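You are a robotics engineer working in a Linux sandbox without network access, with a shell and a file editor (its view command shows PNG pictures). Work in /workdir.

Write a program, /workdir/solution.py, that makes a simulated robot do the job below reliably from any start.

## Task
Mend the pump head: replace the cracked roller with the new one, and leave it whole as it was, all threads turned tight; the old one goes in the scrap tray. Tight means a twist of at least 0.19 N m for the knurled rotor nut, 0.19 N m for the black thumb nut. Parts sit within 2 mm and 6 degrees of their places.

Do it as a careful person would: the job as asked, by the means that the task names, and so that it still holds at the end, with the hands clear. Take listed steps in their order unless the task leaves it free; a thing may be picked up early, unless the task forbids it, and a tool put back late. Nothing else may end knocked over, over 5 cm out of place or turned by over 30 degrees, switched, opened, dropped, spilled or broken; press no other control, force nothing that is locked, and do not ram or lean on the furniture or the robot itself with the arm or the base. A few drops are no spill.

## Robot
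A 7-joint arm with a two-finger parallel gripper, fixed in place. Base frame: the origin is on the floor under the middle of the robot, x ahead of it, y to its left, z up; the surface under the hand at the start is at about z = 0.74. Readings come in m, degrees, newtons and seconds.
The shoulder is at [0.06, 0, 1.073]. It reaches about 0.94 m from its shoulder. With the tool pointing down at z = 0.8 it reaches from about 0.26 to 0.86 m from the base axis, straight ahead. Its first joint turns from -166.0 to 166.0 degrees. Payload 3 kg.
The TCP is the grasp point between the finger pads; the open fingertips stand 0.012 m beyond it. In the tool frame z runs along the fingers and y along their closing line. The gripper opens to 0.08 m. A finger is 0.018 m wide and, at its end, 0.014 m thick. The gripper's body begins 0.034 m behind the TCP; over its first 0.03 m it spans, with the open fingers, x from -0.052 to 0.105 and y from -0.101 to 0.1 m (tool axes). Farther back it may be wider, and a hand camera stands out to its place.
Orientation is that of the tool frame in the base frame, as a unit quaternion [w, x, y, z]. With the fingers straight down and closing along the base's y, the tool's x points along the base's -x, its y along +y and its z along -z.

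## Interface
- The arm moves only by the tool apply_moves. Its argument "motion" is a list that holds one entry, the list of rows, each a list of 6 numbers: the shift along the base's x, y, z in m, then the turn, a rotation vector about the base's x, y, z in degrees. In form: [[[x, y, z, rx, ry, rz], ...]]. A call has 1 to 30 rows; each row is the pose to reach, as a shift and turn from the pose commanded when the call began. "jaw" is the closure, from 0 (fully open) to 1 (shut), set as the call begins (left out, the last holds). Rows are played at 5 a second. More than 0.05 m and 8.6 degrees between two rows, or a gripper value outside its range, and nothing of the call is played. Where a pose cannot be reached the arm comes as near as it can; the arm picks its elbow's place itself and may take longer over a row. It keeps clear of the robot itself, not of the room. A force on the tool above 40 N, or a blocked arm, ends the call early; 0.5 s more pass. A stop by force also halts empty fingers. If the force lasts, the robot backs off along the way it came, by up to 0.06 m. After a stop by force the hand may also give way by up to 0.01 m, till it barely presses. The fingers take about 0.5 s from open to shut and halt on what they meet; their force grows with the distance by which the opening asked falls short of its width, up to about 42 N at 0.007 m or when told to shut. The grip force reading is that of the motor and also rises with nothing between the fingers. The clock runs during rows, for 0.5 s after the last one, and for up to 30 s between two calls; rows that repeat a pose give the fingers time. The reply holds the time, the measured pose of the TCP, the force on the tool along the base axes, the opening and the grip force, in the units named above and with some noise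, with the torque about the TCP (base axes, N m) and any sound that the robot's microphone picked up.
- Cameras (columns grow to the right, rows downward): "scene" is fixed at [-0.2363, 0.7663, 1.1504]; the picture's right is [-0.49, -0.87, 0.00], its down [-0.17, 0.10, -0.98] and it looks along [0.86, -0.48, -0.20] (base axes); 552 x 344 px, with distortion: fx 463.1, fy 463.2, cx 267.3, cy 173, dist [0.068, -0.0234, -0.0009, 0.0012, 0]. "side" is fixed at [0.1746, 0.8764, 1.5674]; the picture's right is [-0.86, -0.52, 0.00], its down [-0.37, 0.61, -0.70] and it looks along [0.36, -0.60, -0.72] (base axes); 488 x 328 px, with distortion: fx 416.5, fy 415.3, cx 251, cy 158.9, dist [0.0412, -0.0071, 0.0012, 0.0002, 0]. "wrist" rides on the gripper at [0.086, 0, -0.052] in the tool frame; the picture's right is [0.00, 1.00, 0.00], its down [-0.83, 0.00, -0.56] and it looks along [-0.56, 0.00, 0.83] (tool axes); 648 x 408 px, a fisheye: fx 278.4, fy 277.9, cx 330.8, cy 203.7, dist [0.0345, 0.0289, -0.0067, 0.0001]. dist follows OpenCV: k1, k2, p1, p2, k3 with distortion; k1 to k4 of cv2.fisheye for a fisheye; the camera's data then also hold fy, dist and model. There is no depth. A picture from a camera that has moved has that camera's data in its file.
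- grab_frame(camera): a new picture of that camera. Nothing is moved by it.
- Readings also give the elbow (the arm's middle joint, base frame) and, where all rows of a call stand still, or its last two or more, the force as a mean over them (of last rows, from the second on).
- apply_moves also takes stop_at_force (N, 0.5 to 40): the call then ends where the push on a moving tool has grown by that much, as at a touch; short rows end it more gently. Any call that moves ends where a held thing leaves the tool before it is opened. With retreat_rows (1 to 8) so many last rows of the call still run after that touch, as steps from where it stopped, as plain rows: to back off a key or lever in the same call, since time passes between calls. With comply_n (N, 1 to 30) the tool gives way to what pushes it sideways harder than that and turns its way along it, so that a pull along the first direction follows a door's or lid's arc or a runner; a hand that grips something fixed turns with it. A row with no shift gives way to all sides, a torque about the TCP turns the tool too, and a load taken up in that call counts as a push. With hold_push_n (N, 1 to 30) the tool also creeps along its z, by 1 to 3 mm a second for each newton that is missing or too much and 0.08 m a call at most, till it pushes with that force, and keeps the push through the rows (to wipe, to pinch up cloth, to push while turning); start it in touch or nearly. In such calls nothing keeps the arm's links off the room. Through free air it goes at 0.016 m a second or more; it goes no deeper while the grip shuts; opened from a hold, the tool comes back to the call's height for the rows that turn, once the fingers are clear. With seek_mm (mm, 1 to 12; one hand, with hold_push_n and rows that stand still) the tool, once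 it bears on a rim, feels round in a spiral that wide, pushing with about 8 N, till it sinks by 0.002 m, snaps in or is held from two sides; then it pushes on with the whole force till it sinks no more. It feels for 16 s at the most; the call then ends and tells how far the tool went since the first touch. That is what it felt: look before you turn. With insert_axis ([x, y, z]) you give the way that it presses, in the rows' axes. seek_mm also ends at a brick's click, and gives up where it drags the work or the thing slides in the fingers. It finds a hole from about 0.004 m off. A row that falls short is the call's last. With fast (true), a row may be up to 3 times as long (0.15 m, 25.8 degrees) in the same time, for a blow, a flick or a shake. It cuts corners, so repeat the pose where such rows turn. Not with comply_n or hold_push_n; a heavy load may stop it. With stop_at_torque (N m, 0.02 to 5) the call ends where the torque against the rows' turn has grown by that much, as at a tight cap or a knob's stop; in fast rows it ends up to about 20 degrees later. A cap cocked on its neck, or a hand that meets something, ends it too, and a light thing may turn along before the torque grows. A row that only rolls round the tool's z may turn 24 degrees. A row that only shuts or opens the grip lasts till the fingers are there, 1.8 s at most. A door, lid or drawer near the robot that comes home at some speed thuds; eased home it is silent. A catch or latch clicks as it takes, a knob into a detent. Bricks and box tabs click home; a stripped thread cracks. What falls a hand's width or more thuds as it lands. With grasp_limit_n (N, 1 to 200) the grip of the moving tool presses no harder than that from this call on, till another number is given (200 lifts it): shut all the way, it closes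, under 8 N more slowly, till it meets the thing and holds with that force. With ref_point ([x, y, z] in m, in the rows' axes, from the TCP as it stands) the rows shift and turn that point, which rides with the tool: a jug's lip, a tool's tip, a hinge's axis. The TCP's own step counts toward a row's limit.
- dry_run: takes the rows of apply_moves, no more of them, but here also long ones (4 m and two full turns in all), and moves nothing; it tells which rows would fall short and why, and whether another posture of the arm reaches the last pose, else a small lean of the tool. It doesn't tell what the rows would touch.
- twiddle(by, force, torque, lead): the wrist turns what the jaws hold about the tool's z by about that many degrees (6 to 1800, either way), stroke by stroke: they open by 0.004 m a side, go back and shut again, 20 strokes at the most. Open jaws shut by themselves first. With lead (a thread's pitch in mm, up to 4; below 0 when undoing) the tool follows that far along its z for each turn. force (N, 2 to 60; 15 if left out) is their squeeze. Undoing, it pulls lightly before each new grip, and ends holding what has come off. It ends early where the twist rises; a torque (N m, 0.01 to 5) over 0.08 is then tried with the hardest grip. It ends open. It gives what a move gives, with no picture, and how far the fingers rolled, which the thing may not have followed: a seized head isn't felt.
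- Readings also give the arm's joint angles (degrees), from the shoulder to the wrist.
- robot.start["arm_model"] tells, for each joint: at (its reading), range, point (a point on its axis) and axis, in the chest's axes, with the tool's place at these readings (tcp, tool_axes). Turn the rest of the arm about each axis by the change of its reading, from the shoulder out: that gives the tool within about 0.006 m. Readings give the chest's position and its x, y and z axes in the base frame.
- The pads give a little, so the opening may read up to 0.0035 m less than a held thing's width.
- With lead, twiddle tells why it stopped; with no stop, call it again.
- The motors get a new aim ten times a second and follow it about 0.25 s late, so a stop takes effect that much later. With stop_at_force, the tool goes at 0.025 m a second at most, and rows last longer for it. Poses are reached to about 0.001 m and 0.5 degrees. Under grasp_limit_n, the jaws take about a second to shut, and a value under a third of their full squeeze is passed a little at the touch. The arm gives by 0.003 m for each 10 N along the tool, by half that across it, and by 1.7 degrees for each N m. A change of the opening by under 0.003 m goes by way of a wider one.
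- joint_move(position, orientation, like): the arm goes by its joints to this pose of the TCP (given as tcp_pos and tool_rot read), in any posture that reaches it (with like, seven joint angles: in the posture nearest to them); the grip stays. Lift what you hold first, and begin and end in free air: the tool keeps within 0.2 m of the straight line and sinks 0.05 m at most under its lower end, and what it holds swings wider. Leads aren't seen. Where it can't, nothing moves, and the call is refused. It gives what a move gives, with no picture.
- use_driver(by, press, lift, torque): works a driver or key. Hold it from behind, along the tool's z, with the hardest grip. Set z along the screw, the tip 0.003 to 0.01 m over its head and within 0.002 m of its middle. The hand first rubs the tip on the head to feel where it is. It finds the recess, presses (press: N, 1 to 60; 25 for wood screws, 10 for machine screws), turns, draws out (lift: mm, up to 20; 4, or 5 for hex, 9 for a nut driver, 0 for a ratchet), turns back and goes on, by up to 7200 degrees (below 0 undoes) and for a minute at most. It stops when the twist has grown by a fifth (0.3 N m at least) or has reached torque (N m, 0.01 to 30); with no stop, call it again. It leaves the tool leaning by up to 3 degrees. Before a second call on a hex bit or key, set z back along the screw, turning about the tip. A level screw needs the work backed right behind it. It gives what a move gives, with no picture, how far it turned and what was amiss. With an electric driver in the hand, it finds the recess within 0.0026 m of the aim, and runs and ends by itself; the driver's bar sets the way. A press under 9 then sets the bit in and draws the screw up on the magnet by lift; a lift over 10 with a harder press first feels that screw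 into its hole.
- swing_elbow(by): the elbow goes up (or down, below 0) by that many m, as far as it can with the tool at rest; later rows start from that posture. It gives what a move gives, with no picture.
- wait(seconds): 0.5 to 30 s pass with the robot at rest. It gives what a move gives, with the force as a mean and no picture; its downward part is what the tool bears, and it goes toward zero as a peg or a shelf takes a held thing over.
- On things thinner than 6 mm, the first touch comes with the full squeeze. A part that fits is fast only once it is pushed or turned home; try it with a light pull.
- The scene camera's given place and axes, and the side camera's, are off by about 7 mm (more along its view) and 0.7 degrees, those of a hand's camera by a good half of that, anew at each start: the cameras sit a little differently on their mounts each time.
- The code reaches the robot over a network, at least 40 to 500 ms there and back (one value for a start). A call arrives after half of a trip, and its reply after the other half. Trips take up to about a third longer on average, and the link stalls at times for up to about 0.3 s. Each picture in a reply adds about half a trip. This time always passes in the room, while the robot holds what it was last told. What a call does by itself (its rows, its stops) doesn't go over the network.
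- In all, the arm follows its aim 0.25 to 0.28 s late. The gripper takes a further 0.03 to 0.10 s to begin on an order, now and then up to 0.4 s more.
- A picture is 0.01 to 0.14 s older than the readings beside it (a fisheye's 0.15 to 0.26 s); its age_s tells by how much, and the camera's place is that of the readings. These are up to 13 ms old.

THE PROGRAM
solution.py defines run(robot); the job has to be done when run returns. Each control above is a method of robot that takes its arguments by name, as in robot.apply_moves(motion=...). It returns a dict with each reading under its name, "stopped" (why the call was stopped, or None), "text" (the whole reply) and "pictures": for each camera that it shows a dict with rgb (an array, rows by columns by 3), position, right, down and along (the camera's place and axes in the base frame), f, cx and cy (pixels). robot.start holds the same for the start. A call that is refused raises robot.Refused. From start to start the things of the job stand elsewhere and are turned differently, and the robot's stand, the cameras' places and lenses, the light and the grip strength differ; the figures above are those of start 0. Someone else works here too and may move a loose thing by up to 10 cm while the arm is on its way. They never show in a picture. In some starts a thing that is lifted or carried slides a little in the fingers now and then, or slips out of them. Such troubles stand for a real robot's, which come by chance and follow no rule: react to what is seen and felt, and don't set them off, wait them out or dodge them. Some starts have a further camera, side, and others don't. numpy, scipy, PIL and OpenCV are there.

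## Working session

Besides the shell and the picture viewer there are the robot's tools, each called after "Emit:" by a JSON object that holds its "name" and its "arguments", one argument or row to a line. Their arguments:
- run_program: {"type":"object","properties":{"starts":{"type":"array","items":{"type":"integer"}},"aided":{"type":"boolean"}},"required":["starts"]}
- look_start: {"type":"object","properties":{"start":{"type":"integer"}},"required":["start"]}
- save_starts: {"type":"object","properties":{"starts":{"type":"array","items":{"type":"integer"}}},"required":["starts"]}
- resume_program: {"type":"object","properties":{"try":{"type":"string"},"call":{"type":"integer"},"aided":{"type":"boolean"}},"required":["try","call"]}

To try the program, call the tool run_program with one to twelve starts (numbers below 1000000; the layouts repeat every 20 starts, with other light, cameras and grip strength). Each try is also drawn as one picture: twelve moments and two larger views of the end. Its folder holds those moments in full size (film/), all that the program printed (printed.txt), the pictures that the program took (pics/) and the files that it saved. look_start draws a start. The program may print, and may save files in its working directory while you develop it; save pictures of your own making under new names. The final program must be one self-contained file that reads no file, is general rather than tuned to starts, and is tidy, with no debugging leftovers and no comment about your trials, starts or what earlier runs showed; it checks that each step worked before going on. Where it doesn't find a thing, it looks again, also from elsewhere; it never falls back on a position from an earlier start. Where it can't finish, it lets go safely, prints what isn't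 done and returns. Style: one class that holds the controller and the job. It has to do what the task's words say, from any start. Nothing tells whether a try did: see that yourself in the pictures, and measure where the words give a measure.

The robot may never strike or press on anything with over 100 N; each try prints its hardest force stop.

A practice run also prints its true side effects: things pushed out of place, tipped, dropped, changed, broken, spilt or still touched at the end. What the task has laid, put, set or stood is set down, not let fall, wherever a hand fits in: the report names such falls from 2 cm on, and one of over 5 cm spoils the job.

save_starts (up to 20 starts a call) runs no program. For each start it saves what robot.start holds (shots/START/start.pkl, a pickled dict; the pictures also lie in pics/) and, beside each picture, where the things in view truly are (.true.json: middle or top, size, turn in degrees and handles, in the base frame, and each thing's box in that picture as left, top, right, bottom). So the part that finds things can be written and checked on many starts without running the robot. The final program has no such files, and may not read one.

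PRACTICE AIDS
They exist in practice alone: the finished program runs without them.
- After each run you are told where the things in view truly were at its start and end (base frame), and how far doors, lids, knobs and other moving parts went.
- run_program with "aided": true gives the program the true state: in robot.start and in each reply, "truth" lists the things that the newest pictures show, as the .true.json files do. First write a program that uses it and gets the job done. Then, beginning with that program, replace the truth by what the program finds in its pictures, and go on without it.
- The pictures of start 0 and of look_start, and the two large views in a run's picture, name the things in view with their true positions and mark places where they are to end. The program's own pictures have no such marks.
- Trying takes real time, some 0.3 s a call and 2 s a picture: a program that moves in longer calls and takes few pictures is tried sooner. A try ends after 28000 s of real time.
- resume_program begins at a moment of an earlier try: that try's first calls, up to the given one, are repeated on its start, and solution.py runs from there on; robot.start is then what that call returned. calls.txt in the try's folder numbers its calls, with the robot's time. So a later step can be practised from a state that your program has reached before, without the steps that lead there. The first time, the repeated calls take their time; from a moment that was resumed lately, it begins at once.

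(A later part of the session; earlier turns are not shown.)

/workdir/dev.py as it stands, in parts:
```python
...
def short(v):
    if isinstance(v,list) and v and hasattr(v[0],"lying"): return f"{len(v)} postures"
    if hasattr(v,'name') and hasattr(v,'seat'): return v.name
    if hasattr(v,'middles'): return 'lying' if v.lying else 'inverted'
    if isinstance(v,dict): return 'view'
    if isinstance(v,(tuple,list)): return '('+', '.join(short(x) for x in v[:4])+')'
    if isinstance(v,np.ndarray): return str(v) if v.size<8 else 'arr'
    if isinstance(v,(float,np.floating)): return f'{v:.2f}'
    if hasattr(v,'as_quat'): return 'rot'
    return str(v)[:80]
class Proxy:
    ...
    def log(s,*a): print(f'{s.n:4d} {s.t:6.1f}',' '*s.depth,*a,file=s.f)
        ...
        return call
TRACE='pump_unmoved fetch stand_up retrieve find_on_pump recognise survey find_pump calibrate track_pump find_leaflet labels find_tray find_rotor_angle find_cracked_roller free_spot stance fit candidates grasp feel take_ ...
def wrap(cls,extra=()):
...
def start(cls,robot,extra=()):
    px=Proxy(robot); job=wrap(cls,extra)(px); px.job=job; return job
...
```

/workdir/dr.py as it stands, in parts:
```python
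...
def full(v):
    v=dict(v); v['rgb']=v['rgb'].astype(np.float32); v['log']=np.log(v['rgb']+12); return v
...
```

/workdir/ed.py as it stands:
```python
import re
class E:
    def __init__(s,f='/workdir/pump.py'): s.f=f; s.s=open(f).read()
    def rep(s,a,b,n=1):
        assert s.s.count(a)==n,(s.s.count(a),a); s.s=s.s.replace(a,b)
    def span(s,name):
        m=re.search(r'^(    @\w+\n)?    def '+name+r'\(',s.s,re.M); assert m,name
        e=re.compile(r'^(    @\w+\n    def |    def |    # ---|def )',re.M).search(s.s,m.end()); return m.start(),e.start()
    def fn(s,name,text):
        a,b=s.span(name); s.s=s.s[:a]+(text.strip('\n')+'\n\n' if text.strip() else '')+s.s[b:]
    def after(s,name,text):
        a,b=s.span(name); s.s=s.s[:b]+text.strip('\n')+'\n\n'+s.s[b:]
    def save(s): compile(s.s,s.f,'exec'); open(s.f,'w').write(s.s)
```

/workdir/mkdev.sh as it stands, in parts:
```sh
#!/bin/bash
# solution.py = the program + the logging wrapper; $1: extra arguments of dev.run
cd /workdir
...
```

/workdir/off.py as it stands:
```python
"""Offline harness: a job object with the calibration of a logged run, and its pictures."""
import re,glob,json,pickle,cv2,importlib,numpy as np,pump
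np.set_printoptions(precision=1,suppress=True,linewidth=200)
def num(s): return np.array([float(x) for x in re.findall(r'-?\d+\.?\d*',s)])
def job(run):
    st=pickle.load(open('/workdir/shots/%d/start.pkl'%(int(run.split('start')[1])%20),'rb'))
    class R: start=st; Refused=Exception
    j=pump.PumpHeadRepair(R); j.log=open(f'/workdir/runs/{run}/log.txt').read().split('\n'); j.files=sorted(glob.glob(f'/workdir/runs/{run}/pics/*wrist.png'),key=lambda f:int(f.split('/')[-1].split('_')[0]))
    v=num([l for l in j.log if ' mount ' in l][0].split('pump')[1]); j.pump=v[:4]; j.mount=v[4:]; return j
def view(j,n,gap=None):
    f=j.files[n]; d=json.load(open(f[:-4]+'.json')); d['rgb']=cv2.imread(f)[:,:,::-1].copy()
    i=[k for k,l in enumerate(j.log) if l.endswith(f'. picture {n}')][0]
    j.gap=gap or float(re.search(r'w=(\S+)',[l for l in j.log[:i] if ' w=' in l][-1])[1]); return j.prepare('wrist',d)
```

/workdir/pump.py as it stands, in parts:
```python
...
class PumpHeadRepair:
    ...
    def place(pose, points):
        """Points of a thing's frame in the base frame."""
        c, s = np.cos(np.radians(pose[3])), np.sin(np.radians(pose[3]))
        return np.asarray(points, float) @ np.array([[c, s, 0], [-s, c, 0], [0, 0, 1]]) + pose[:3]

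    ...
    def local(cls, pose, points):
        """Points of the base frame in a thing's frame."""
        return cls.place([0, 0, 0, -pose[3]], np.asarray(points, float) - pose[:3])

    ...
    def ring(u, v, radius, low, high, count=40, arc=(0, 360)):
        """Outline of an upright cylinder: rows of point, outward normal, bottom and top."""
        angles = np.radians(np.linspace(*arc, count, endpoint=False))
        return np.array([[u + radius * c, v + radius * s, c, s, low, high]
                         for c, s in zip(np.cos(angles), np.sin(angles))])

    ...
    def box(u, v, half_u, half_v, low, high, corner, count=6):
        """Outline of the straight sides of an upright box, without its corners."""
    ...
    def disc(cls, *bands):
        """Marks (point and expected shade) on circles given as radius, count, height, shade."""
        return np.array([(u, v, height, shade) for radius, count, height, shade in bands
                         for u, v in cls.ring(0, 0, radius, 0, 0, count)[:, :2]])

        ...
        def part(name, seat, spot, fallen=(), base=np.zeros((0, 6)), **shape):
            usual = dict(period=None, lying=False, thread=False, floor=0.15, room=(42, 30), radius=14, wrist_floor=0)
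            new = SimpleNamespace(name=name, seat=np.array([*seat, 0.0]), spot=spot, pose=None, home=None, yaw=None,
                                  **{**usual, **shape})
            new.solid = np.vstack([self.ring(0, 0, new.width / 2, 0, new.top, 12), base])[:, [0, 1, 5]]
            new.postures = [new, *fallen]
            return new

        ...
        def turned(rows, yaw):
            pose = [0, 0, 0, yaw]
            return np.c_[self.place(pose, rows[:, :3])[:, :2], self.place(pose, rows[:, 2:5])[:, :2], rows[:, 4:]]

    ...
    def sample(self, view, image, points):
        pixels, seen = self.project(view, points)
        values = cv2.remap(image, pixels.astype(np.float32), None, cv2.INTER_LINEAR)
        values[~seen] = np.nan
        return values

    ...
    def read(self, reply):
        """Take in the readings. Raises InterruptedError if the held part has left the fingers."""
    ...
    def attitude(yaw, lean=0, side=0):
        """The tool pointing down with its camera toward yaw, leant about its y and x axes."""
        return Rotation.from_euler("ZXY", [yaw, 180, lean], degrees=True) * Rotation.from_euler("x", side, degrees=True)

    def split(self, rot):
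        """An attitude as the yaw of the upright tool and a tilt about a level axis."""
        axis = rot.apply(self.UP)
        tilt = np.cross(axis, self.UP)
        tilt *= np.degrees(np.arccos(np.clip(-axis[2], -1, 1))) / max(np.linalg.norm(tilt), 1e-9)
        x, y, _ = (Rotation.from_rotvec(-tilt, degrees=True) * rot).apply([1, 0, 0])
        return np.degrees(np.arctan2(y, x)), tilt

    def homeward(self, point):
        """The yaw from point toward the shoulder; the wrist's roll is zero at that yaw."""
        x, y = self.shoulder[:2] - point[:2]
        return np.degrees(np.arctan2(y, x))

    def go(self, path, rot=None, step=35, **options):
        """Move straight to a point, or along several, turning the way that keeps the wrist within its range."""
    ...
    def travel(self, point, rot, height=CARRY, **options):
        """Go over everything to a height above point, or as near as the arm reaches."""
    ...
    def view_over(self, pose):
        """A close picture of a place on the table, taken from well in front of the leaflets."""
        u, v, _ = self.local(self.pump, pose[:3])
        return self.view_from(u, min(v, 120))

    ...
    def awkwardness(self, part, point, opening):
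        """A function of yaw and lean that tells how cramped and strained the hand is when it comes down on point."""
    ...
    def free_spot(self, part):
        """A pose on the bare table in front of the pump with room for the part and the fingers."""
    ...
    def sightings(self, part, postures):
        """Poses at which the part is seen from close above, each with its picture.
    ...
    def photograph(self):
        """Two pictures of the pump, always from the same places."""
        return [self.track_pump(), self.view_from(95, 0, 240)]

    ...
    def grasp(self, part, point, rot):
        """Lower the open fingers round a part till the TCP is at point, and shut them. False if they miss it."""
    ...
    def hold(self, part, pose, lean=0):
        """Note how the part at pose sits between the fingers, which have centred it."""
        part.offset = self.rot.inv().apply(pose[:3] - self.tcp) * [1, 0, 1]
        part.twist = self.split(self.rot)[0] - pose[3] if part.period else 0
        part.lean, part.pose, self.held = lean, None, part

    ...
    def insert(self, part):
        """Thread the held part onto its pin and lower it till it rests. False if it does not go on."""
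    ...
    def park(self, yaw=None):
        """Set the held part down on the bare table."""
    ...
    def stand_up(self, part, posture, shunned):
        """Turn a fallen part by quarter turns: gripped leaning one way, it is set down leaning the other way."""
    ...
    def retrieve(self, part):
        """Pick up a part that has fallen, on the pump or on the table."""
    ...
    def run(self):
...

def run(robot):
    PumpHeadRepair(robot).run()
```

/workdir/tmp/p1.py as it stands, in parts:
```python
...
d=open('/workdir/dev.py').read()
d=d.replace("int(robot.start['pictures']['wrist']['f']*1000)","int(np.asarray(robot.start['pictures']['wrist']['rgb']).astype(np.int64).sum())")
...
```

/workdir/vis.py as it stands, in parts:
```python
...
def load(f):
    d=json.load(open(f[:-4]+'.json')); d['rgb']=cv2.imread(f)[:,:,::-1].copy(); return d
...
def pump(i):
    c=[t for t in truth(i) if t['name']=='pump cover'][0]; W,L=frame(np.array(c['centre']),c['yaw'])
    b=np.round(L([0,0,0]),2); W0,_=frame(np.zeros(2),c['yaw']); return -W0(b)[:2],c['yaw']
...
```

View /workdir/tmp/a.png

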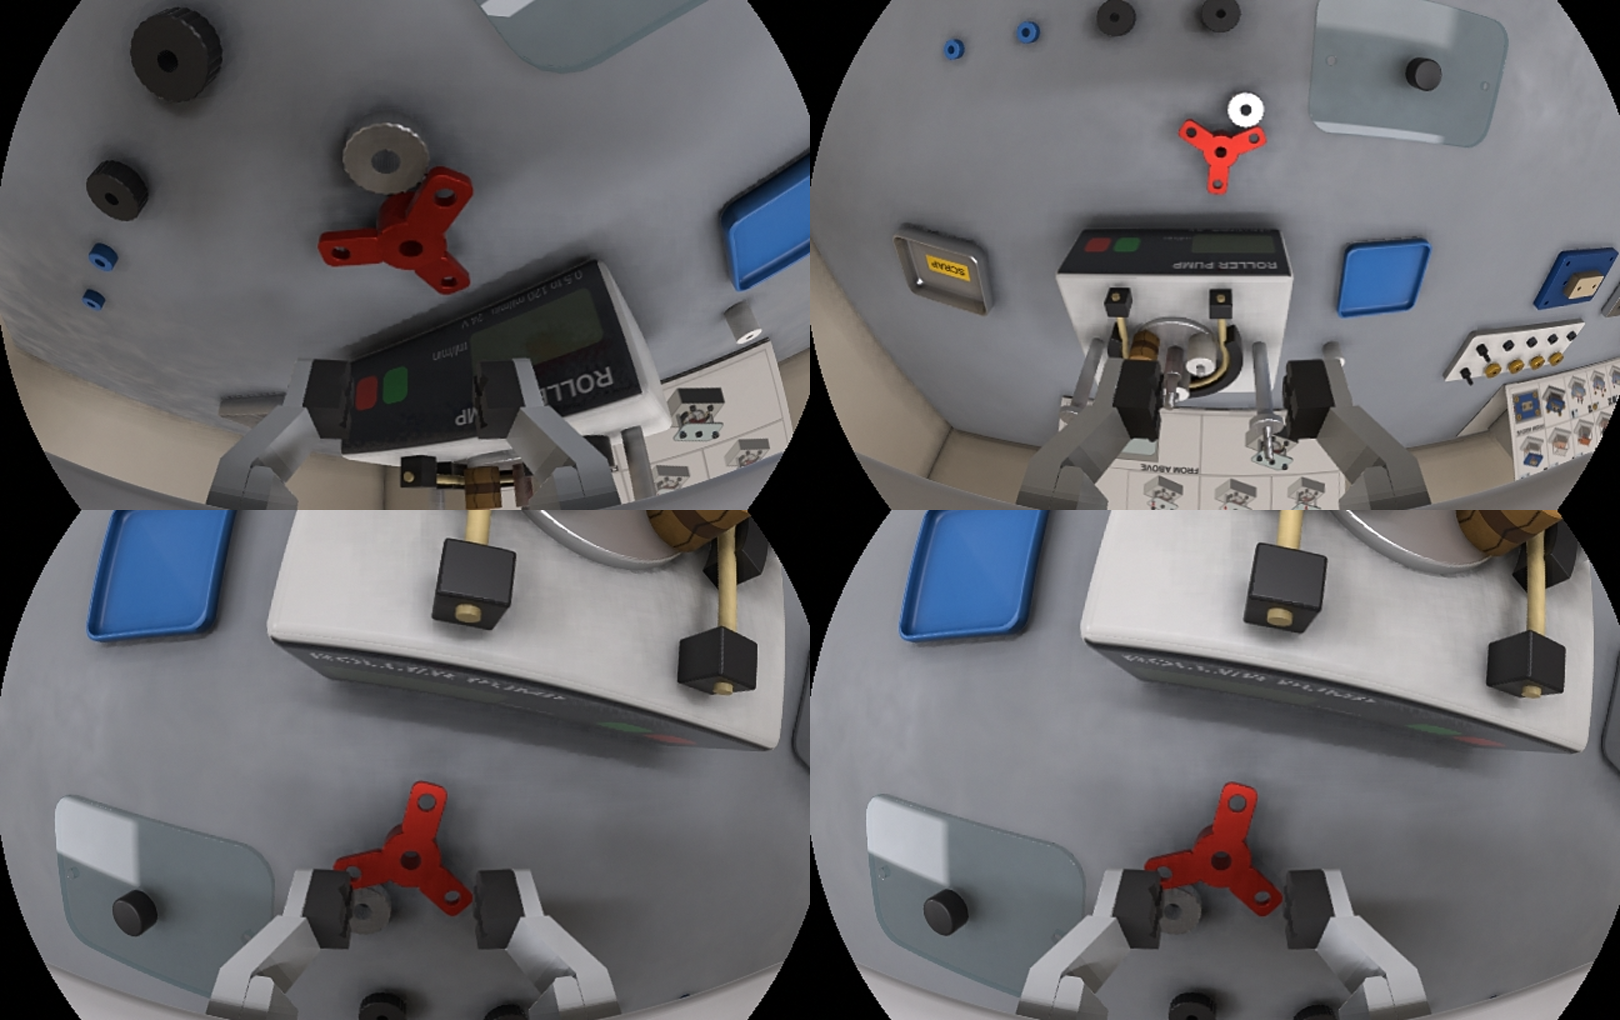

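```bash
cd /workdir; python3 - <<'P'
import cv2,numpy as np,pickle
ims=[cv2.imread('runs/023_start108/film/'+f) for f in ('09_733s.png','10_862s.png')]
print(ims[0].shape)
cv2.imwrite('tmp/a.png',np.hstack(ims))
st=pickle.load(open('shots/0/start.pkl','rb'))
m=st['arm_model']
for k,v in m.items(): print(k,v)
P
cat tmp/p4.py | head -40; cat runs/023_start108/calls.txt | sed -n 345,350p | cut -c1-200
```

```text
(400, 640, 3)
at [77.02, -14.48, 1.26, 119.26, 0.32, 75.22, 78.16]
range [[-164.0, 164.0], [-99.0, 99.0], [-164.0, 164.0], [6.0, 174.0], [-164.0, 164.0], [-33.0, 179.0], [-209.0, 119.0]]
point [[0.06, 0.0, 0.0], [0.06, 0.0, 0.0], [0.0422, -0.077, 0.306], [0.0584, 0.0012, 0.3266], [0.1385, 0.3853, 0.3084], [0.1385, 0.3853, 0.3084], [0.1565, 0.4714, 0.2014]]
axis [[0.0, 0.0, 1.0], [-0.9744, 0.2246, 0.0], [-0.0562, -0.2437, 0.9682], [-0.979, 0.2038, -0.0055], [0.1984, 0.9463, -0.2551], [-0.9787, 0.2052, -0.0001], [0.0001, 0.0, -1.0]]
slides [False, False, False, False, False, False, False]
tcp [0.1565, 0.4714, 0.1014]
tool_axes [[-1.0, 0.0, -0.0001], [0.0, 1.0, 0.0], [0.0001, 0.0, -1.0]]
import sys; sys.path.insert(0,'/workdir')
from ed import E
e=E()
e.fn('regrip','''
    def regrip(self, part, turns_out, roll):
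        """Open, roll the wrist back and follow a nut that stands so many turns above its seat.

        The hand returns to where the nut had drawn it, since a nut gripped off its middle drags the pump along.
        """
        height = max(part.seat[2] + np.clip(turns_out, 0, self.THREAD) + part.grip - 1, part.wrist_floor)
        point = np.r_[self.tcp[:2], self.pump[2] + height]
        self.held = None
        self.set_jaws(part.width + 12)
        self.go(point)
        self.turn_wrist(roll)
        self.align(point)
''')
e.rep('''once it is free, else None."""
        seat = self.on_pump(part.seat)
''','''once it is free, else None."""
''')
e.rep("return seat[2] + min(turns, self.THREAD)","return self.on_pump(part.seat)[2] + min(turns, self.THREAD)")
e.rep("self.regrip(part, seat, turns,","self.regrip(part, turns,")
e.rep("self.regrip(part, seat, self.THREAD - turns,","self.regrip(part, self.THREAD - turns,")
e.rep("seat, turns = self.on_pump(part.seat), 0","turns = 0")
e.save()
345 642.0 s grab_frame
346 644.4 s apply_moves
347 645.7 s wait
348 645.9 s grab_frame
349 649.6 s apply_moves
350 650.9 s wait
```

View /workdir/tmp/a.png

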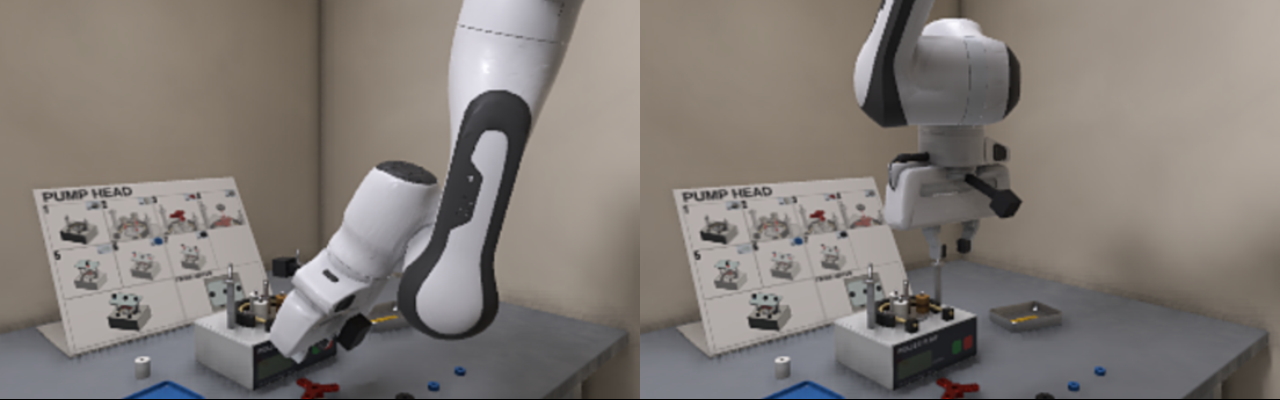

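```bash
cd /workdir; p(){ awk -v a=$2 -v b=$3 '$1>=a && $1<=b' runs/$1/log.txt | sed -E 's/ +/ /g' | cut -c1-200; echo; }; p 023_start102 625 629; p 023_start105 537 541; p 023_start117 574 578;  p 023_start117 770 774; grep -n -A12 "> approach rotor plate" runs/023_start101/log.txt | sed -E 's/ +/ /g'| cut -c1-160; grep -E "free_spot .* =" runs/023_start101/log.txt | sed -E 's/ +/ /g'
```

```text
 625 1269.3 . apply 2 {'jaw': 1.0} [ 291.4 -205.9 15.9] j7=-53 F=[-0.1 -0.2 -0. ] Mz=0.0 w=24.6 
 625 1269.3 < grasp rotor nut = True cpu 0.0
 626 1271.0 . apply 4 [ 292. -205.8 30.5] j7=-54 F=[-0.9 0.3 0.8] Mz=0.02 w=0.0 
 626 1271.0 ! stand_up InterruptedError('the rotor nut slipped out of the fingers')
 626 1271.0 ! pick_up InterruptedError('the rotor nut slipped out of the fingers')
 626 1271.0 ! retrieve InterruptedError('the rotor nut slipped out of the fingers')
 626 1271.0 > feel rotor nut
 626 1271.0 > track_pump
 627 1272.0 . apply 9 [ 292. -205.6 31. ] j7=-54 F=[0. 0.1 1.3] Mz=-0.01 w=0.0 r 1: the held thing left the tool; the commanded pose is now the measured one 
 628 1275.5 . apply 13 [ -1.6 1.6 215.6] j7=-38 F=[ 0.1 -0.8 -0.5] Mz=0.01 w=0.0 
 629 1277.0 . wait {'seconds': 0.6} [ -1.4 1.7 215.7] j7=-38 F=[ 0.1 -0.3 -0.1] Mz=0.03 w=0.0 

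 537 983.9 . apply 2 {'jaw': 1.0} [-184.3 -213.9 20.6] j7=45 F=[ 0.2 -0.4 0.4] Mz=-0.03 w=23.1 
 537 983.9 < grasp cover = True cpu 0.0
 537 983.9 < pick_up cover = True cpu 0.2
 537 983.9 > insert cover
 537 983.9 > carry [544. 445.8 907.8] rot
 538 986.3 . apply 9 [-186.6 -213.4 136.6] j7=27 F=[ 0.3 -0.2 0.5] Mz=0.0 w=0.1 ['heard: thud']
 538 986.3 ! carry InterruptedError('the cover slipped out of the fingers')
 538 986.3 ! insert InterruptedError('the cover slipped out of the fingers')
 538 986.3 > feel cover
 538 986.3 > track_pump
 539 987.3 . apply 5 [-187.7 -213.5 142.5] j7=26 F=[-0.4 0.5 0.7] Mz=-0.03 w=0.1 r 2: the held thing left the tool; the commanded pose is now the measured one 
 540 989.9 . apply 10 [ -1.2 0.4 212. ] j7=7 F=[-0.3 -0.1 -0.1] Mz=0.02 w=0.1 
 541 991.2 . wait {'seconds': 0.6} [ -1.3 0.4 212.3] j7=7 F=[ 0.1 -0. -0.1] Mz=0.0 w=0.1 

 574 1022.5 . apply 2 {'jaw': 1.0} [-370.5 -216.5 19.7] j7=-24 F=[-0.1 -0.1 0.2] Mz=-0.01 w=23.0 
 574 1022.5 < grasp cover = True cpu 0.0
 574 1022.5 < pick_up cover = True cpu 0.5
 574 1022.5 > insert cover
 574 1022.5 > carry [ 597.7 -170.3 907.4] rot
 575 1024.2 . apply 5 [-369.7 -216.5 65.4] j7=-22 F=[-0.9 0.5 0.4] Mz=-0.03 w=0.2 
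 575 1024.2 ! carry InterruptedError('the cover slipped out of the fingers')
 575 1024.2 ! insert InterruptedError('the cover slipped out of the fingers')
 575 1024.2 > feel cover
 575 1024.2 > track_pump
 576 1025.2 . apply 7 [-369. -215.6 88.1] j7=-20 F=[-1.8 -2.1 1.4] Mz=0.01 w=0.2 r 3: the held thing left the tool; the commanded pose is now the measured one 
 577 1028.6 . apply 14 [ 1.5 1.8 216. ] j7=-56 F=[ 0. -0.4 -0.1] Mz=0.0 w=0.2 
 578 1029.8 . wait {'seconds': 0.6} [ 0.6 1.4 216. ] j7=-56 F=[ 0. -0.1 -0.1] Mz=0.02 w=0.2 

 770 1357.6 . apply 2 {'jaw': 1.0} [ -34.8 -243.2 16.6] j7=-85 F=[0.3 0.1 0. ] Mz=0.0 w=24.7 
 770 1357.6 < grasp thumb nut = True cpu 0.0
 770 1357.6 < pick_up thumb nut = True cpu 0.1
 770 1357.6 > insert thumb nut
 770 1357.6 > carry [ 598.6 -102.4 917.3] rot
 771 1359.6 . apply 7 [ -35.4 -244.3 95.7] j7=-74 F=[-0.5 -0.2 -0.7] Mz=-0.02 w=0.0 
 771 1359.6 ! carry InterruptedError('the thumb nut slipped out of the fingers')
 771 1359.6 ! insert InterruptedError('the thumb nut slipped out of the fingers')
 771 1359.6 > feel thumb nut
 771 1359.6 > track_pump
 772 1360.4 . apply 6 [ -35.4 -244. 95.6] j7=-74 F=[ 0.4 -0.2 -0.7] Mz=0.02 w=0.0 r 1: the held thing left the tool; the commanded pose is now the measured one 
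 773 1362.8 . apply 9 [ 0.2 -2. 213.6] j7=-52 F=[-0.2 0.2 0.6] Mz=0.01 w=0.0 
 774 1364.0 . wait {'seconds': 0.6} [ 0.1 -2.3 213.5] j7=-52 F=[ 0. 0.1 -0. ] Mz=0.02 w=0.0 

644: 407 736.1 > approach rotor plate 1 postures ()
645- 408 738.4 . apply 7 [ 41.6 -174. 214.9] j7=-25 F=[-0.4 0. 0.9] Mz=-0.01 w=9.3 
646- 409 739.6 . wait {'seconds': 0.6} [ 41.7 -173.6 214.9] j7=-24 F=[ 0.1 0.1 -0.2] Mz=-0.01 w=9.3 
647- 410 739.6 . picture 61
648- 410 739.6 < candidates rotor plate = ([449.7 222.1 739.2 335.2]) cpu 0.0
649- 410 739.6 < recognise = (rotor plate, [450.3 223.4 739.2 330.4]) cpu 0.0
650- 410 739.6 < stance rotor plate = (945.00, 0) cpu 0.0
651- 411 740.9 . apply 2 {'jaw': 0.55} [ 40.5 -172.7 215. ] j7=-24 F=[-0.8 -0.2 0. ] Mz=-0.01 w=36.2 
652- 412 747.5 . apply 30 {'stop_at_force': 4} [ 39.3 -172.2 83.9] j7=7 F=[ 0. 0.1 -0.2] Mz=0.0 w=36.2 
653- 413 748.9 . apply 4 {'stop_at_force': 4} [ 39.2 -172.2 75.2] j7=8 F=[ 0.2 -0.1 0.5] Mz=-0.01 w=36.2 
654- 414 750.1 . wait {'seconds': 0.6} [ 39.2 -172.3 75.2] j7=8 F=[0.1 0.1 0. ] Mz=0.0 w=36.2 
655- 415 750.1 . picture 62
656- 415 750.1 < recognise = (rotor plate, [450.4 223.7 738.9 809.7]) cpu 0.1
--
666: 419 757.8 > approach rotor plate 1 postures (944.20)
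667- 420 760.2 . apply 9 [ 39. -171.6 214.5] j7=-24 F=[-0.5 0.1 0.2] Mz=0.02 w=35.8 
668- 421 761.2 . apply 2 [ 38.8 -171.4 214.7] j7=-25 F=[ 0.2 -0.5 0.2] Mz=0.0 w=35.8 
669- 422 762.4 . wait {'seconds': 0.6} [ 38.9 -171.5 214.6] j7=-25 F=[ 0.2 -0. 0.1] Mz=0.01 w=35.8 
670- 423 762.4 . picture 63
671- 423 762.4 < candidates rotor plate = ([489.3 184.6 739.2 320.2]) cpu 0.0
672- 423 762.4 < recognise = (rotor plate, [491.9 179.2 739.2 318.5]) cpu 0.0
673- 423 762.4 < stance rotor plate = (1053.09, 0) cpu 0.0
674- 424 766.3 . apply 15 {'jaw': 0.55} [ 99.2 -174.6 214.7] j7=-134 F=[-0.3 -0.1 -1.1] Mz=0.0 w=35.8 
675- 425 772.9 . apply 30 {'stop_at_force': 4} [ 99.2 -173.8 82.8] j7=-113 F=[ 0.4 -0.1 -0.3] Mz=-0.02 w=35.8 
676- 426 774.4 . apply 4 {'stop_at_force': 4} [ 99.8 -174.5 74.5] j7=-112 F=[0.2 0. 1.1] Mz=0.02 w=35.8 
677- 427 775.6 . wait {'seconds': 0.6} [ 99.8 -174.6 74.6] j7=-112 F=[-0.1 0.1 -0.1] Mz=-0.02 w=35.8 
678- 428 775.6 . picture 64
 54 71.7 < free_spot thumb nut = [345.4 225.7 739.2 315. ] cpu 0.1
 116 191.9 < free_spot thumb nut = [395.7 175.5 739.2 315. ] cpu 0.1
 179 314.2 < free_spot spacer = [446.7 127.9 739.2 315.4] cpu 0.1
 202 351.8 < free_spot spacer = [496.6 77. 739.2 315.2] cpu 0.1
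 226 389.6 < free_spot cover = [262.2 351.9 739.2 315.2] cpu 0.1
 251 432.1 < free_spot rotor nut = [389.8 281.7 739.2 315.2] cpu 0.1
 319 566.9 < free_spot rotor plate = [449.7 222.1 739.2 315.2] cpu 0.1
 377 670.5 < free_spot new roller = [507.2 165.1 739.2 315.2] cpu 0.1
```

```bash
cd /workdir; cp pump.py old/pump_v4.py; cat > tmp/p5.py <<'P'
import sys; sys.path.insert(0,'/workdir')
from ed import E
e=E()
e.fn('rise','''
    def rise(self):
        """Go straight up to the carrying height. The late report of a slip may cut the first move short."""
        height = (self.TABLE if self.pump is None else self.pump[2]) + self.CARRY
        for _ in range(2):
            if self.tcp[2] < height - 5:
                self.go(np.r_[self.aim[:2], height], step=15 if self.held else 25)
''')
e.rep('''        self.thumb_nuts = [part(''','''        def star(low):
            arm, high = self.box(25, 0, 9, 7, low, low + 5, 3), low + 5
            arms = np.vstack([turned(arm[arm[:, 2] >= 0], yaw) for yaw in (0, 120, 240)])
            marks = self.disc((9, 6, 17, 1), (19, 3, high, 1), (31, 3, high, 1), (31, 3, high, 1), (42, 12, high, 0))
            return dict(top=17, grip=20, period=120, lying=False, marks=marks,
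                        outline=[(arms, self.RED), (self.ring(0, 0, 4.4, 17, 17, 24), self.TEAL)])

        self.thumb_nuts = [part(''')
a=e.s.index("        arm = self.box(25, 0, 9, 7, 0, 5, 3)\n"); b=e.s.index("        inside, outside =")
e.s=e.s[:a]+'''        self.plate = part(
            "rotor plate", (0, 0, 104.5), (40, -175), width=26, entry=self.SHAFT_TOP, room=(50, 48), radius=34,
            channel=self.RED, base=self.ring(0, 0, 34, 0, 5, 12), fallen=[SimpleNamespace(width=14, **star(12))],
            **star(0))

'''+e.s[b:]
e.after('stand_up','''
    def turn_over(self, part, posture):
        """Turn the plate back by an arm: it is set down on the other two, leaning so far that it tips upright."""
        tips = {yaw: self.place([*part.pose[:3], yaw], [32, 0, posture.grip])
                for yaw in part.pose[3] + np.arange(0, 360, 120)}
        _, yaw, lean = min((self.awkwardness(part, tip, posture.width + 10)(yaw, lean) + 90 * (lean == 0), yaw, lean)
                           for yaw, tip in tips.items() for lean in (self.LEANS[1], 0))
        part.spot = self.OPEN_TABLE
        part.home = self.free_spot(part)
        self.travel(tips[yaw], self.attitude(yaw, lean), opening=posture.width + 10)
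        if self.grasp(posture, tips[yaw], self.attitude(yaw, lean)):
            self.hold(part, part.pose, lean)
            yaw = self.homeward(part.home) - 90 * np.sign(self.local(self.pump, part.home[:3])[0])
            if lean:
                part.lean, part.offset = 80, self.attitude(0, 80).inv().apply(-49 * self.UP)
                self.travel(part.home, self.attitude(yaw, part.lean), self.CARRY + 40)
            self.park(yaw)
''')
e.rep('''            if posture is not part:
                self.stand_up(part, posture, shunned)
''','''            if posture is not part and part is self.plate:
                self.turn_over(part, posture)
            elif posture is not part:
                self.stand_up(part, posture, shunned)
''')
e.rep('''        for rough, far in self.sightings(part, postures):
            if part.period:
''','''        for rough, far in self.sightings(part, postures):
            if np.hypot(*(rough - part.pose)[:2]) > 10:
                shunned.clear()
            if part.period:
''')
e.save()
P
python3 tmp/p5.py
sed -i "s/TRACE='pump_unmoved /TRACE='turn_over pump_unmoved /; s/    if hasattr(v,'middles'): return 'lying' if v.lying else 'inverted'/    if hasattr(v,'lying'): return 'lying' if v.lying else 'inverted'/" dev.py
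cat >> dev.py <<'P'
def resume(cls,robot,run,upto,extra=()):
    """A job with what the logged run knew at call upto."""
    import re,pickle
    num=lambda s:np.array([float(x) for x in re.findall(r'-?\d+\.?\d*',s)])
    st=pickle.load(open('/workdir/shots/%d/start.pkl'%(int(run.split('start')[1])%20),'rb'))
    for k in('arm_model','chest position'): robot.start.setdefault(k,st[k])
    j=start(cls,robot,extra); seen={}
    for l in open(f'/workdir/runs/{run}/log.txt'):
        if not l.split() or not l.split()[0].isdigit() or int(l.split()[0])>upto: continue
        if ' mount ' in l: v=num(l.split('pump')[1]); j.pump=v[:4]; j.mount=v[4:]
        elif re.search(r' pump \[',l): j.pump=num(l.split('pump')[1])
        elif re.search(r' leaflet \[',l): j.leaflet=num(l.split('leaflet')[1])[:4]
        elif re.search(r' tray \[',l): j.tray=num(l.split('tray')[1])[:4]
        elif re.search(r' rotor \[',l): j.plate.seat=num(l.split('rotor')[1])
        elif re.search(r' cracked \[',l): j.old_roller.seat=num(l.split('cracked')[1]); j.new_roller.seat=j.old_roller.seat.copy()
        m=re.search(r'< free_spot (.*) = (\[.*\])',l)
        if m:
            p=next(p for p in j.parts if p.name==m[1] and id(p) not in seen) if any(p.name==m[1] and id(p) not in seen for p in j.parts) else None
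            if p: seen[id(p)]=1; p.home=num(m[2]); p.pose=p.home.copy()
    return j
P
cat > mkt.sh <<'P'
#!/bin/bash
# solution.py = the program + a test body from stdin (job j)
cd /workdir
python3 - "$1" "$2" "$(cat)" <<'PY'
import sys,textwrap
s=open('pump.py').read()
i=s.index('def run(robot):')
open('solution.py','w').write(s[:i]+'def run(robot):\n    import sys,traceback; sys.path.insert(0,"/workdir"); import dev\n    j=dev.resume(PumpHeadRepair,robot,"%s",%s)\n    try:\n%s\n    except Exception: traceback.print_exc()\n'%(sys.argv[1],sys.argv[2],textwrap.indent(sys.argv[3],' '*8)))
PY
P
chmod +x mkt.sh
./mkt.sh 023_start108 333 <<'P'
j.before=j.photograph()
rel=j.release
def release(part):
    if getattr(part,'lean',0)==80:
        for c in('scene','wrist'): robot.grab_frame(camera=c)
        print(j.reply['joint angles'],j.reply['elbow'])
    rel(part)
j.release=release
j.retrieve(j.plate)
j.park()
j.view_over(j.plate.pose)
P
```

```text
(no output)
```

Emit:
{"name": "resume_program", "arguments": {
  "try": "023_start108",
  "call": 333,
  "aided": true
}}

```text
start 108: the program ran to its end; ended at 756 s after 68 calls; force stops 0; side effects: none; picture: runs/024_start108/film.png
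truly, at the start (base frame, m): roller middle [0.669, 0.429, 0.831], turned -45.0 degrees; roller middle [0.625, 0.417, 0.831], turned -45.0 degrees; roller middle [0.593, 0.592, 0.753], turned -54.0 degrees; rotor plate middle [0.654, 0.414, 0.853], turned -45.0 degrees; pump cover middle [0.651, 0.41, 0.899], turned -45.0 degrees; nylon spacer middle [0.602, 0.459, 0.897], turned -45.0 degrees; nylon spacer middle [0.699, 0.361, 0.897], turned -45.0 degrees; knurled rotor nut middle [0.651, 0.41, 0.868], turned -45.0 degrees; black thumb nut middle [0.602, 0.459, 0.907], turned -45.0 degrees; black thumb nut middle [0.699, 0.361, 0.907], turned -45.0 degrees; cracked roller middle [0.657, 0.385, 0.831], turned -45.0 degrees; scrap top [0.827, 0.197, 0.744], turned -60.0 degrees
truly, at the end (base frame, m): roller middle [0.668, 0.428, 0.831], turned -45.0 degrees; roller middle [0.625, 0.416, 0.831], turned -45.0 degrees; roller middle [0.593, 0.592, 0.753], turned -54.0 degrees; rotor plate middle [0.69, 0.082, 0.748], turned 121.0 degrees; pump cover middle [0.367, 0.386, 0.751], turned -45.0 degrees; nylon spacer middle [0.553, 0.163, 0.744], turned -44.0 degrees; nylon spacer middle [0.604, 0.112, 0.744], turned -45.0 degrees; knurled rotor nut middle [0.487, 0.322, 0.746], turned 23.0 degrees; black thumb nut middle [0.453, 0.261, 0.746], turned 47.0 degrees; black thumb nut middle [0.503, 0.211, 0.746], turned 58.0 degrees; cracked roller middle [0.656, 0.384, 0.831], turned -45.0 degrees; scrap top [0.827, 0.197, 0.744], turned -60.0 degrees; scrap tray middle [0.827, 0.197, 0.751], turned -60.0 degrees; roller pump middle [0.65, 0.41, 0.826], turned -45.0 degrees
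[-28.9, 65.1, 25.1, 82.1, 50.0, 79.9, 41.4] [0.3536, -0.1238, 1.1385]
```

```bash
cd /workdir; sed -E 's/ +/ /g' runs/024_start108/log.txt | grep -vE 'wait|picture' | cut -c1-170 | tail -75; ls runs/024_start108/pics | grep png; python3 - <<'P'
import cv2,numpy as np,glob
f=sorted(glob.glob('runs/024_start108/pics/*.png'))
i=[k for k,x in enumerate(f) if 'scene' in x][-1]
ims=[cv2.resize(cv2.imread(x),(800,500),interpolation=cv2.INTER_CUBIC) for x in f[i:i+4]]
cv2.imwrite('tmp/a.png',np.vstack([np.hstack(ims[:2]),np.hstack(ims[2:4])]))
P
```

```text
 19 644.2 < candidates rotor plate = ([520.4 332.3 739.2 395.5]) cpu 0.0
 19 644.2 < recognise = (inverted, [521.1 332.2 739.2 400.5]) cpu 0.1
 19 644.2 < stance rotor plate = (540.50, 0) cpu 0.0
 19 644.2 < stance rotor plate = (415.39, 30) cpu 0.0
 19 644.2 > free_spot rotor plate
 20 645.9 . apply 3 [ 19.8 -225.5 215.4] j7=-18 F=[-0.4 -0.8 0.1] Mz=0.0 w=0.0 
 22 647.2 < free_spot rotor plate = [564.9 248.9 739.2 315.5] cpu 0.1
 23 652.6 . apply 21 {'jaw': 0.55} [ -28.7 -158.1 215.3] j7=-198 F=[ 0. -0.4 -0.2] Mz=0.01 w=36.0 
 24 654.8 . apply 6 {'jaw': 0.55} [ -37.9 -145.8 216.1] j7=-209 F=[-0.4 -0.2 -0.3] Mz=0.02 w=36.0 
 25 661.6 . apply 30 {'stop_at_force': 4} [ -37.7 -145.6 83.6] j7=-192 F=[-0.5 0.3 1. ] Mz=-0.05 w=36.0 
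 26 663.1 . apply 4 {'stop_at_force': 4} [ -37.5 -145.8 75.7] j7=-192 F=[0.4 0. 0.6] Mz=0.0 w=36.0 
 28 664.4 < recognise = (inverted, [521. 331.6 740.1 280.4]) cpu 0.1
 28 664.4 < recognise = (inverted, [520.9 331.3 739.2 280.1]) cpu 0.1
 28 664.4 < approach rotor plate = (inverted, 415.03, 30) cpu 0.4
 28 664.4 T approach rotor plate inverted [ -37.1 -146.2 0. ] err [-4.1 -3.7 -0.8] tilt 180
 28 664.4 > turn_over rotor plate inverted
 28 664.4 > free_spot rotor plate
 29 667.1 . apply 7 [ -38.5 -145.3 214.5] j7=-188 F=[ 0.5 -0.2 0.1] Mz=0.01 w=36.0 
 30 672.0 . apply 21 [ 102.8 -212.6 215.3] j7=-54 F=[ 0. 0.5 -0.5] Mz=0.03 w=36.0 
 31 673.9 . apply 6 [ 129.8 -224.9 214.5] j7=-23 F=[-0.2 0.1 -0.6] Mz=0.0 w=36.0 
 33 675.2 < free_spot rotor plate = [695.1 84.6 739.2 315.5] cpu 0.1
 34 678.3 . apply 10 {'jaw': 0.7} [ -11.8 -165.2 215.2] j7=-103 F=[-0.3 0.9 0.3] Mz=0.0 w=23.8 
 34 678.3 > grasp inverted [526.5 299.8 759.2] rot
 35 685.0 . apply 30 {'stop_at_force': 4} [ -11.9 -164.9 96.5] j7=-106 F=[-0.1 0. 0.8] Mz=0.01 w=23.8 
 36 689.3 . apply 18 {'stop_at_force': 4} [ -11.1 -165. 33.4] j7=-108 F=[ 0.8 -0.3 0.2] Mz=0.03 w=23.8 
 37 691.2 . apply 6 {'stop_at_force': 4} [ -11.7 -165.2 19.7] j7=-109 F=[-0.6 -0.8 -0.3] Mz=0.0 w=23.8 
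 38 692.6 . apply 2 {'jaw': 1.0} [ -11.6 -165.2 19.7] j7=-109 F=[-0.1 -0.2 0.1] Mz=0.0 w=14.4 
 38 692.6 < grasp = True cpu 0.0
 39 696.3 . apply 15 [ -10.6 -165.6 215.2] j7=-103 F=[ 0.5 -0.3 -0.6] Mz=0.01 w=14.4 
 40 701.4 . apply 21 [ 225.8 -196. 250. ] j7=28 F=[-0.3 -0.3 -0.4] Mz=-0.03 w=14.4 
 41 703.1 . apply 5 [ 259.3 -200.3 255.2] j7=52 F=[-0.2 0.4 -0.2] Mz=0.03 w=14.4 
 41 703.1 > park -262.43
 41 703.1 > carry [695.1 84.6 788.2] rot
 42 705.6 . apply 9 [ 259.9 -200.8 95.8] j7=43 F=[0.5 0.2 0.8] Mz=-0.01 w=14.4 
 42 705.6 < carry = None cpu 0.0
 42 705.6 > put_down [695.1 84.6 788.2]
 43 708.5 . apply 11 {'stop_at_force': 4} [ 259.5 -200.4 57.6] j7=42 F=[-0.6 -0.1 -1.5] Mz=0.0 w=14.4 
 44 710.6 . apply 14 {'stop_at_force': 3} [ 259.1 -200.3 50.9] j7=41 F=[0. 0.4 0.7] Mz=-0.01 w=14.4 r 7: TOUCH 
 45 712.5 . apply 2 {'jaw': 0.55} [ 259. -200.3 50.8] j7=41 F=[-0.1 -0.1 -0. ] Mz=0.0 w=36.4 
 45 712.5 < put_down = True cpu 0.0
 45 712.5 < park = None cpu 0.0
 45 712.5 < turn_over rotor plate = None cpu 0.1
 45 712.5 > approach rotor plate 2 postures ()
 46 714.8 . apply 8 [ 259.4 -200.2 215.1] j7=49 F=[ 0.3 0.9 -0.5] Mz=0.0 w=36.4 
 47 719.5 . apply 20 [ 260. -200.6 215.2] j7=-31 F=[ 0.5 -0.1 0.1] Mz=-0.02 w=36.4 
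 49 720.9 < candidates rotor plate = ([692.1 102.6 739.2 405.5]) cpu 0.0
 49 720.9 < recognise = (rotor plate, [692.6 104.1 739.2 401. ]) cpu 0.1
 49 720.9 < stance rotor plate = (175.93, 0) cpu 0.0
 50 723.6 . apply 8 {'jaw': 0.55} [ 244.3 -187.7 215.3] j7=19 F=[ 0.1 -0.1 -1.1] Mz=-0.02 w=36.4 
 51 730.3 . apply 30 {'stop_at_force': 4} [ 244.3 -188. 84.6] j7=22 F=[0.6 1.4 0.4] Mz=0.02 w=36.4 
 52 731.8 . apply 4 {'stop_at_force': 4} [ 244. -187.8 75.3] j7=22 F=[-0.9 0.2 0.3] Mz=-0.03 w=36.4 
 54 733.1 < recognise = (rotor plate, [692.4 103.5 740. 41. ]) cpu 0.1
 54 733.1 < recognise = (rotor plate, [693.1 103.3 739.2 40.8]) cpu 0.1
 54 733.1 < approach rotor plate = (rotor plate, 175.74, 0) cpu 0.3
 54 733.1 T approach rotor plate rotor plate [ 245.4 -188.1 0. ] err [ 6.1 -1.7 -0.8] tilt 0
 54 733.1 > grasp rotor plate [693.1 103.3 759.2] rot
 55 736.7 . apply 12 {'stop_at_force': 4} [ 244.9 -188.2 33.8] j7=23 F=[-0.2 -1.1 -0.9] Mz=0.01 w=36.4 
 56 738.6 . apply 6 {'stop_at_force': 4} [ 245.1 -188.5 20.9] j7=23 F=[-0.4 -0.2 0. ] Mz=0.02 w=36.4 
 57 740.0 . apply 2 {'jaw': 1.0} [ 245.1 -188.4 20.5] j7=23 F=[0.1 0.2 0.2] Mz=0.04 w=24.2 
 57 740.0 < grasp rotor plate = True cpu 0.0
 57 740.0 < pick_up rotor plate = True cpu 0.8
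 57 740.0 < retrieve rotor plate = None cpu 1.3
 57 740.0 > park
 57 740.0 > carry [694.8 84.3 759.7] rot
 58 741.7 . apply 5 [ 244.5 -188.5 67.5] j7=22 F=[0. 0.3 0.4] Mz=0.01 w=24.2 
 59 744.0 . apply 8 [ 259.7 -200.7 68.2] j7=-22 F=[-0.1 -0.6 -0.4] Mz=0.05 w=24.2 
 59 744.0 < carry = None cpu 0.0
 59 744.0 > put_down [694.8 84.3 759.7]
 60 746.9 . apply 11 {'stop_at_force': 4} [ 259.8 -200.9 29.4] j7=-22 F=[-1.1 0.2 0.3] Mz=-0.04 w=24.2 
 61 749.5 . apply 14 {'stop_at_force': 3} [ 259.8 -200.5 20.2] j7=-22 F=[-0.2 -0.4 1.5] Mz=-0.02 w=24.2 r 10: TOUCH 
 62 750.9 . apply 2 {'jaw': 0.55} [ 259.7 -200.4 20.2] j7=-22 F=[-0.1 0. 0.1] Mz=0.0 w=36.3 
 62 750.9 < put_down = True cpu 0.0
 62 750.9 < park = None cpu 0.0
 63 753.4 . apply 9 [ 259.9 -201.8 215.2] j7=-28 F=[-0.3 0. -0.8] Mz=0.01 w=36.3 
 64 754.5 . apply 2 [ 259.8 -200.3 215.1] j7=-28 F=[ 0.3 -0.3 -1.2] Mz=0.01 w=36.3 
386_wrist.png
389_wrist.png
392_wrist.png
395_wrist.png
398_wrist.png
401_wrist.png
404_wrist.png
411_wrist.png
416_wrist.png
429_scene.png
430_wrist.png
435_wrist.png
440_wrist.png
453_wrist.png
```

View /workdir/tmp/a.png

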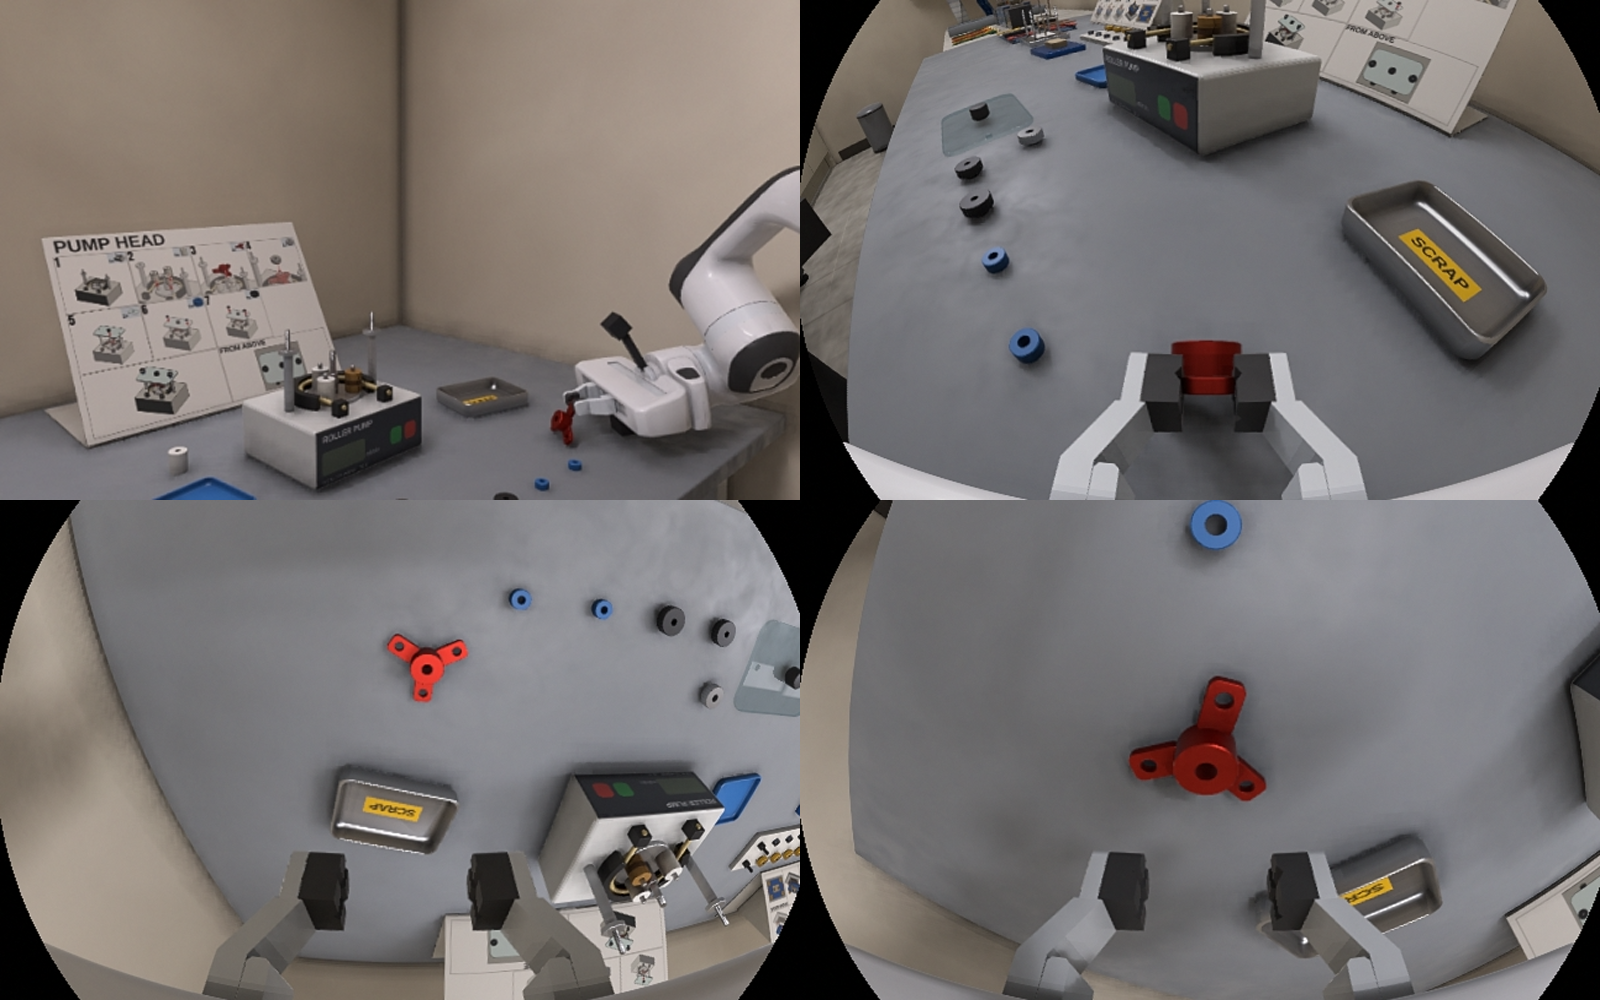

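```bash
cd /workdir; cat > tmp/e12.py <<'P'
import sys; sys.path.insert(0,'/workdir')
import off,cv2,numpy as np,re
tiles=[]
for s in (100,101,102,103,104,105,106,107,108,109,110,117):
    j=off.job(f'023_start{s}')
    i=[k for k,l in enumerate(j.log) if '< find_leaflet' in l][0]
    ns=[int(l.split()[-1]) for l in j.log[i:] if '. picture' in l][:6]
    u,v=np.meshgrid(np.arange(-750,750,3),np.arange(400,-560,-3)); pts=j.place(j.pump,np.stack([u,v,0*u],-1))
    best=np.full(u.shape,1e9); img=np.zeros(u.shape+(3,))
    for n in ns:
        w=off.view(j,n); smp=j.sample(w,w['rgb'],pts); d=np.linalg.norm(pts-w['eye'],axis=-1); ok=np.isfinite(smp[...,0])&(d<best)
        img[ok]=smp[ok]; best[ok]=d[ok]
    img=np.ascontiguousarray(img[...,::-1].astype(np.uint8))
    px=lambda p:(int((p[0]+750)/3),int((400-p[1])/3))
    sh=j.local(j.pump,j.shoulder); spot=np.array([260,-200.]); r=spot-sh[:2]; r/=np.linalg.norm(r); t=np.array([r[1],-r[0]])
    cv2.line(img,px(spot),px(spot+262*t),(0,0,255),1); cv2.circle(img,px(spot+207*t),20,(0,0,255),1)
    cv2.putText(img,f'{s} sh {sh[:2].round()}',(5,15),0,0.5,(0,255,255),1); tiles.append(img)
cv2.imwrite('tmp/a.png',np.vstack([np.hstack(tiles[k:k+4]) for k in (0,4,8)]))
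P
python3 tmp/e12.py
```

```text
(no output)
```

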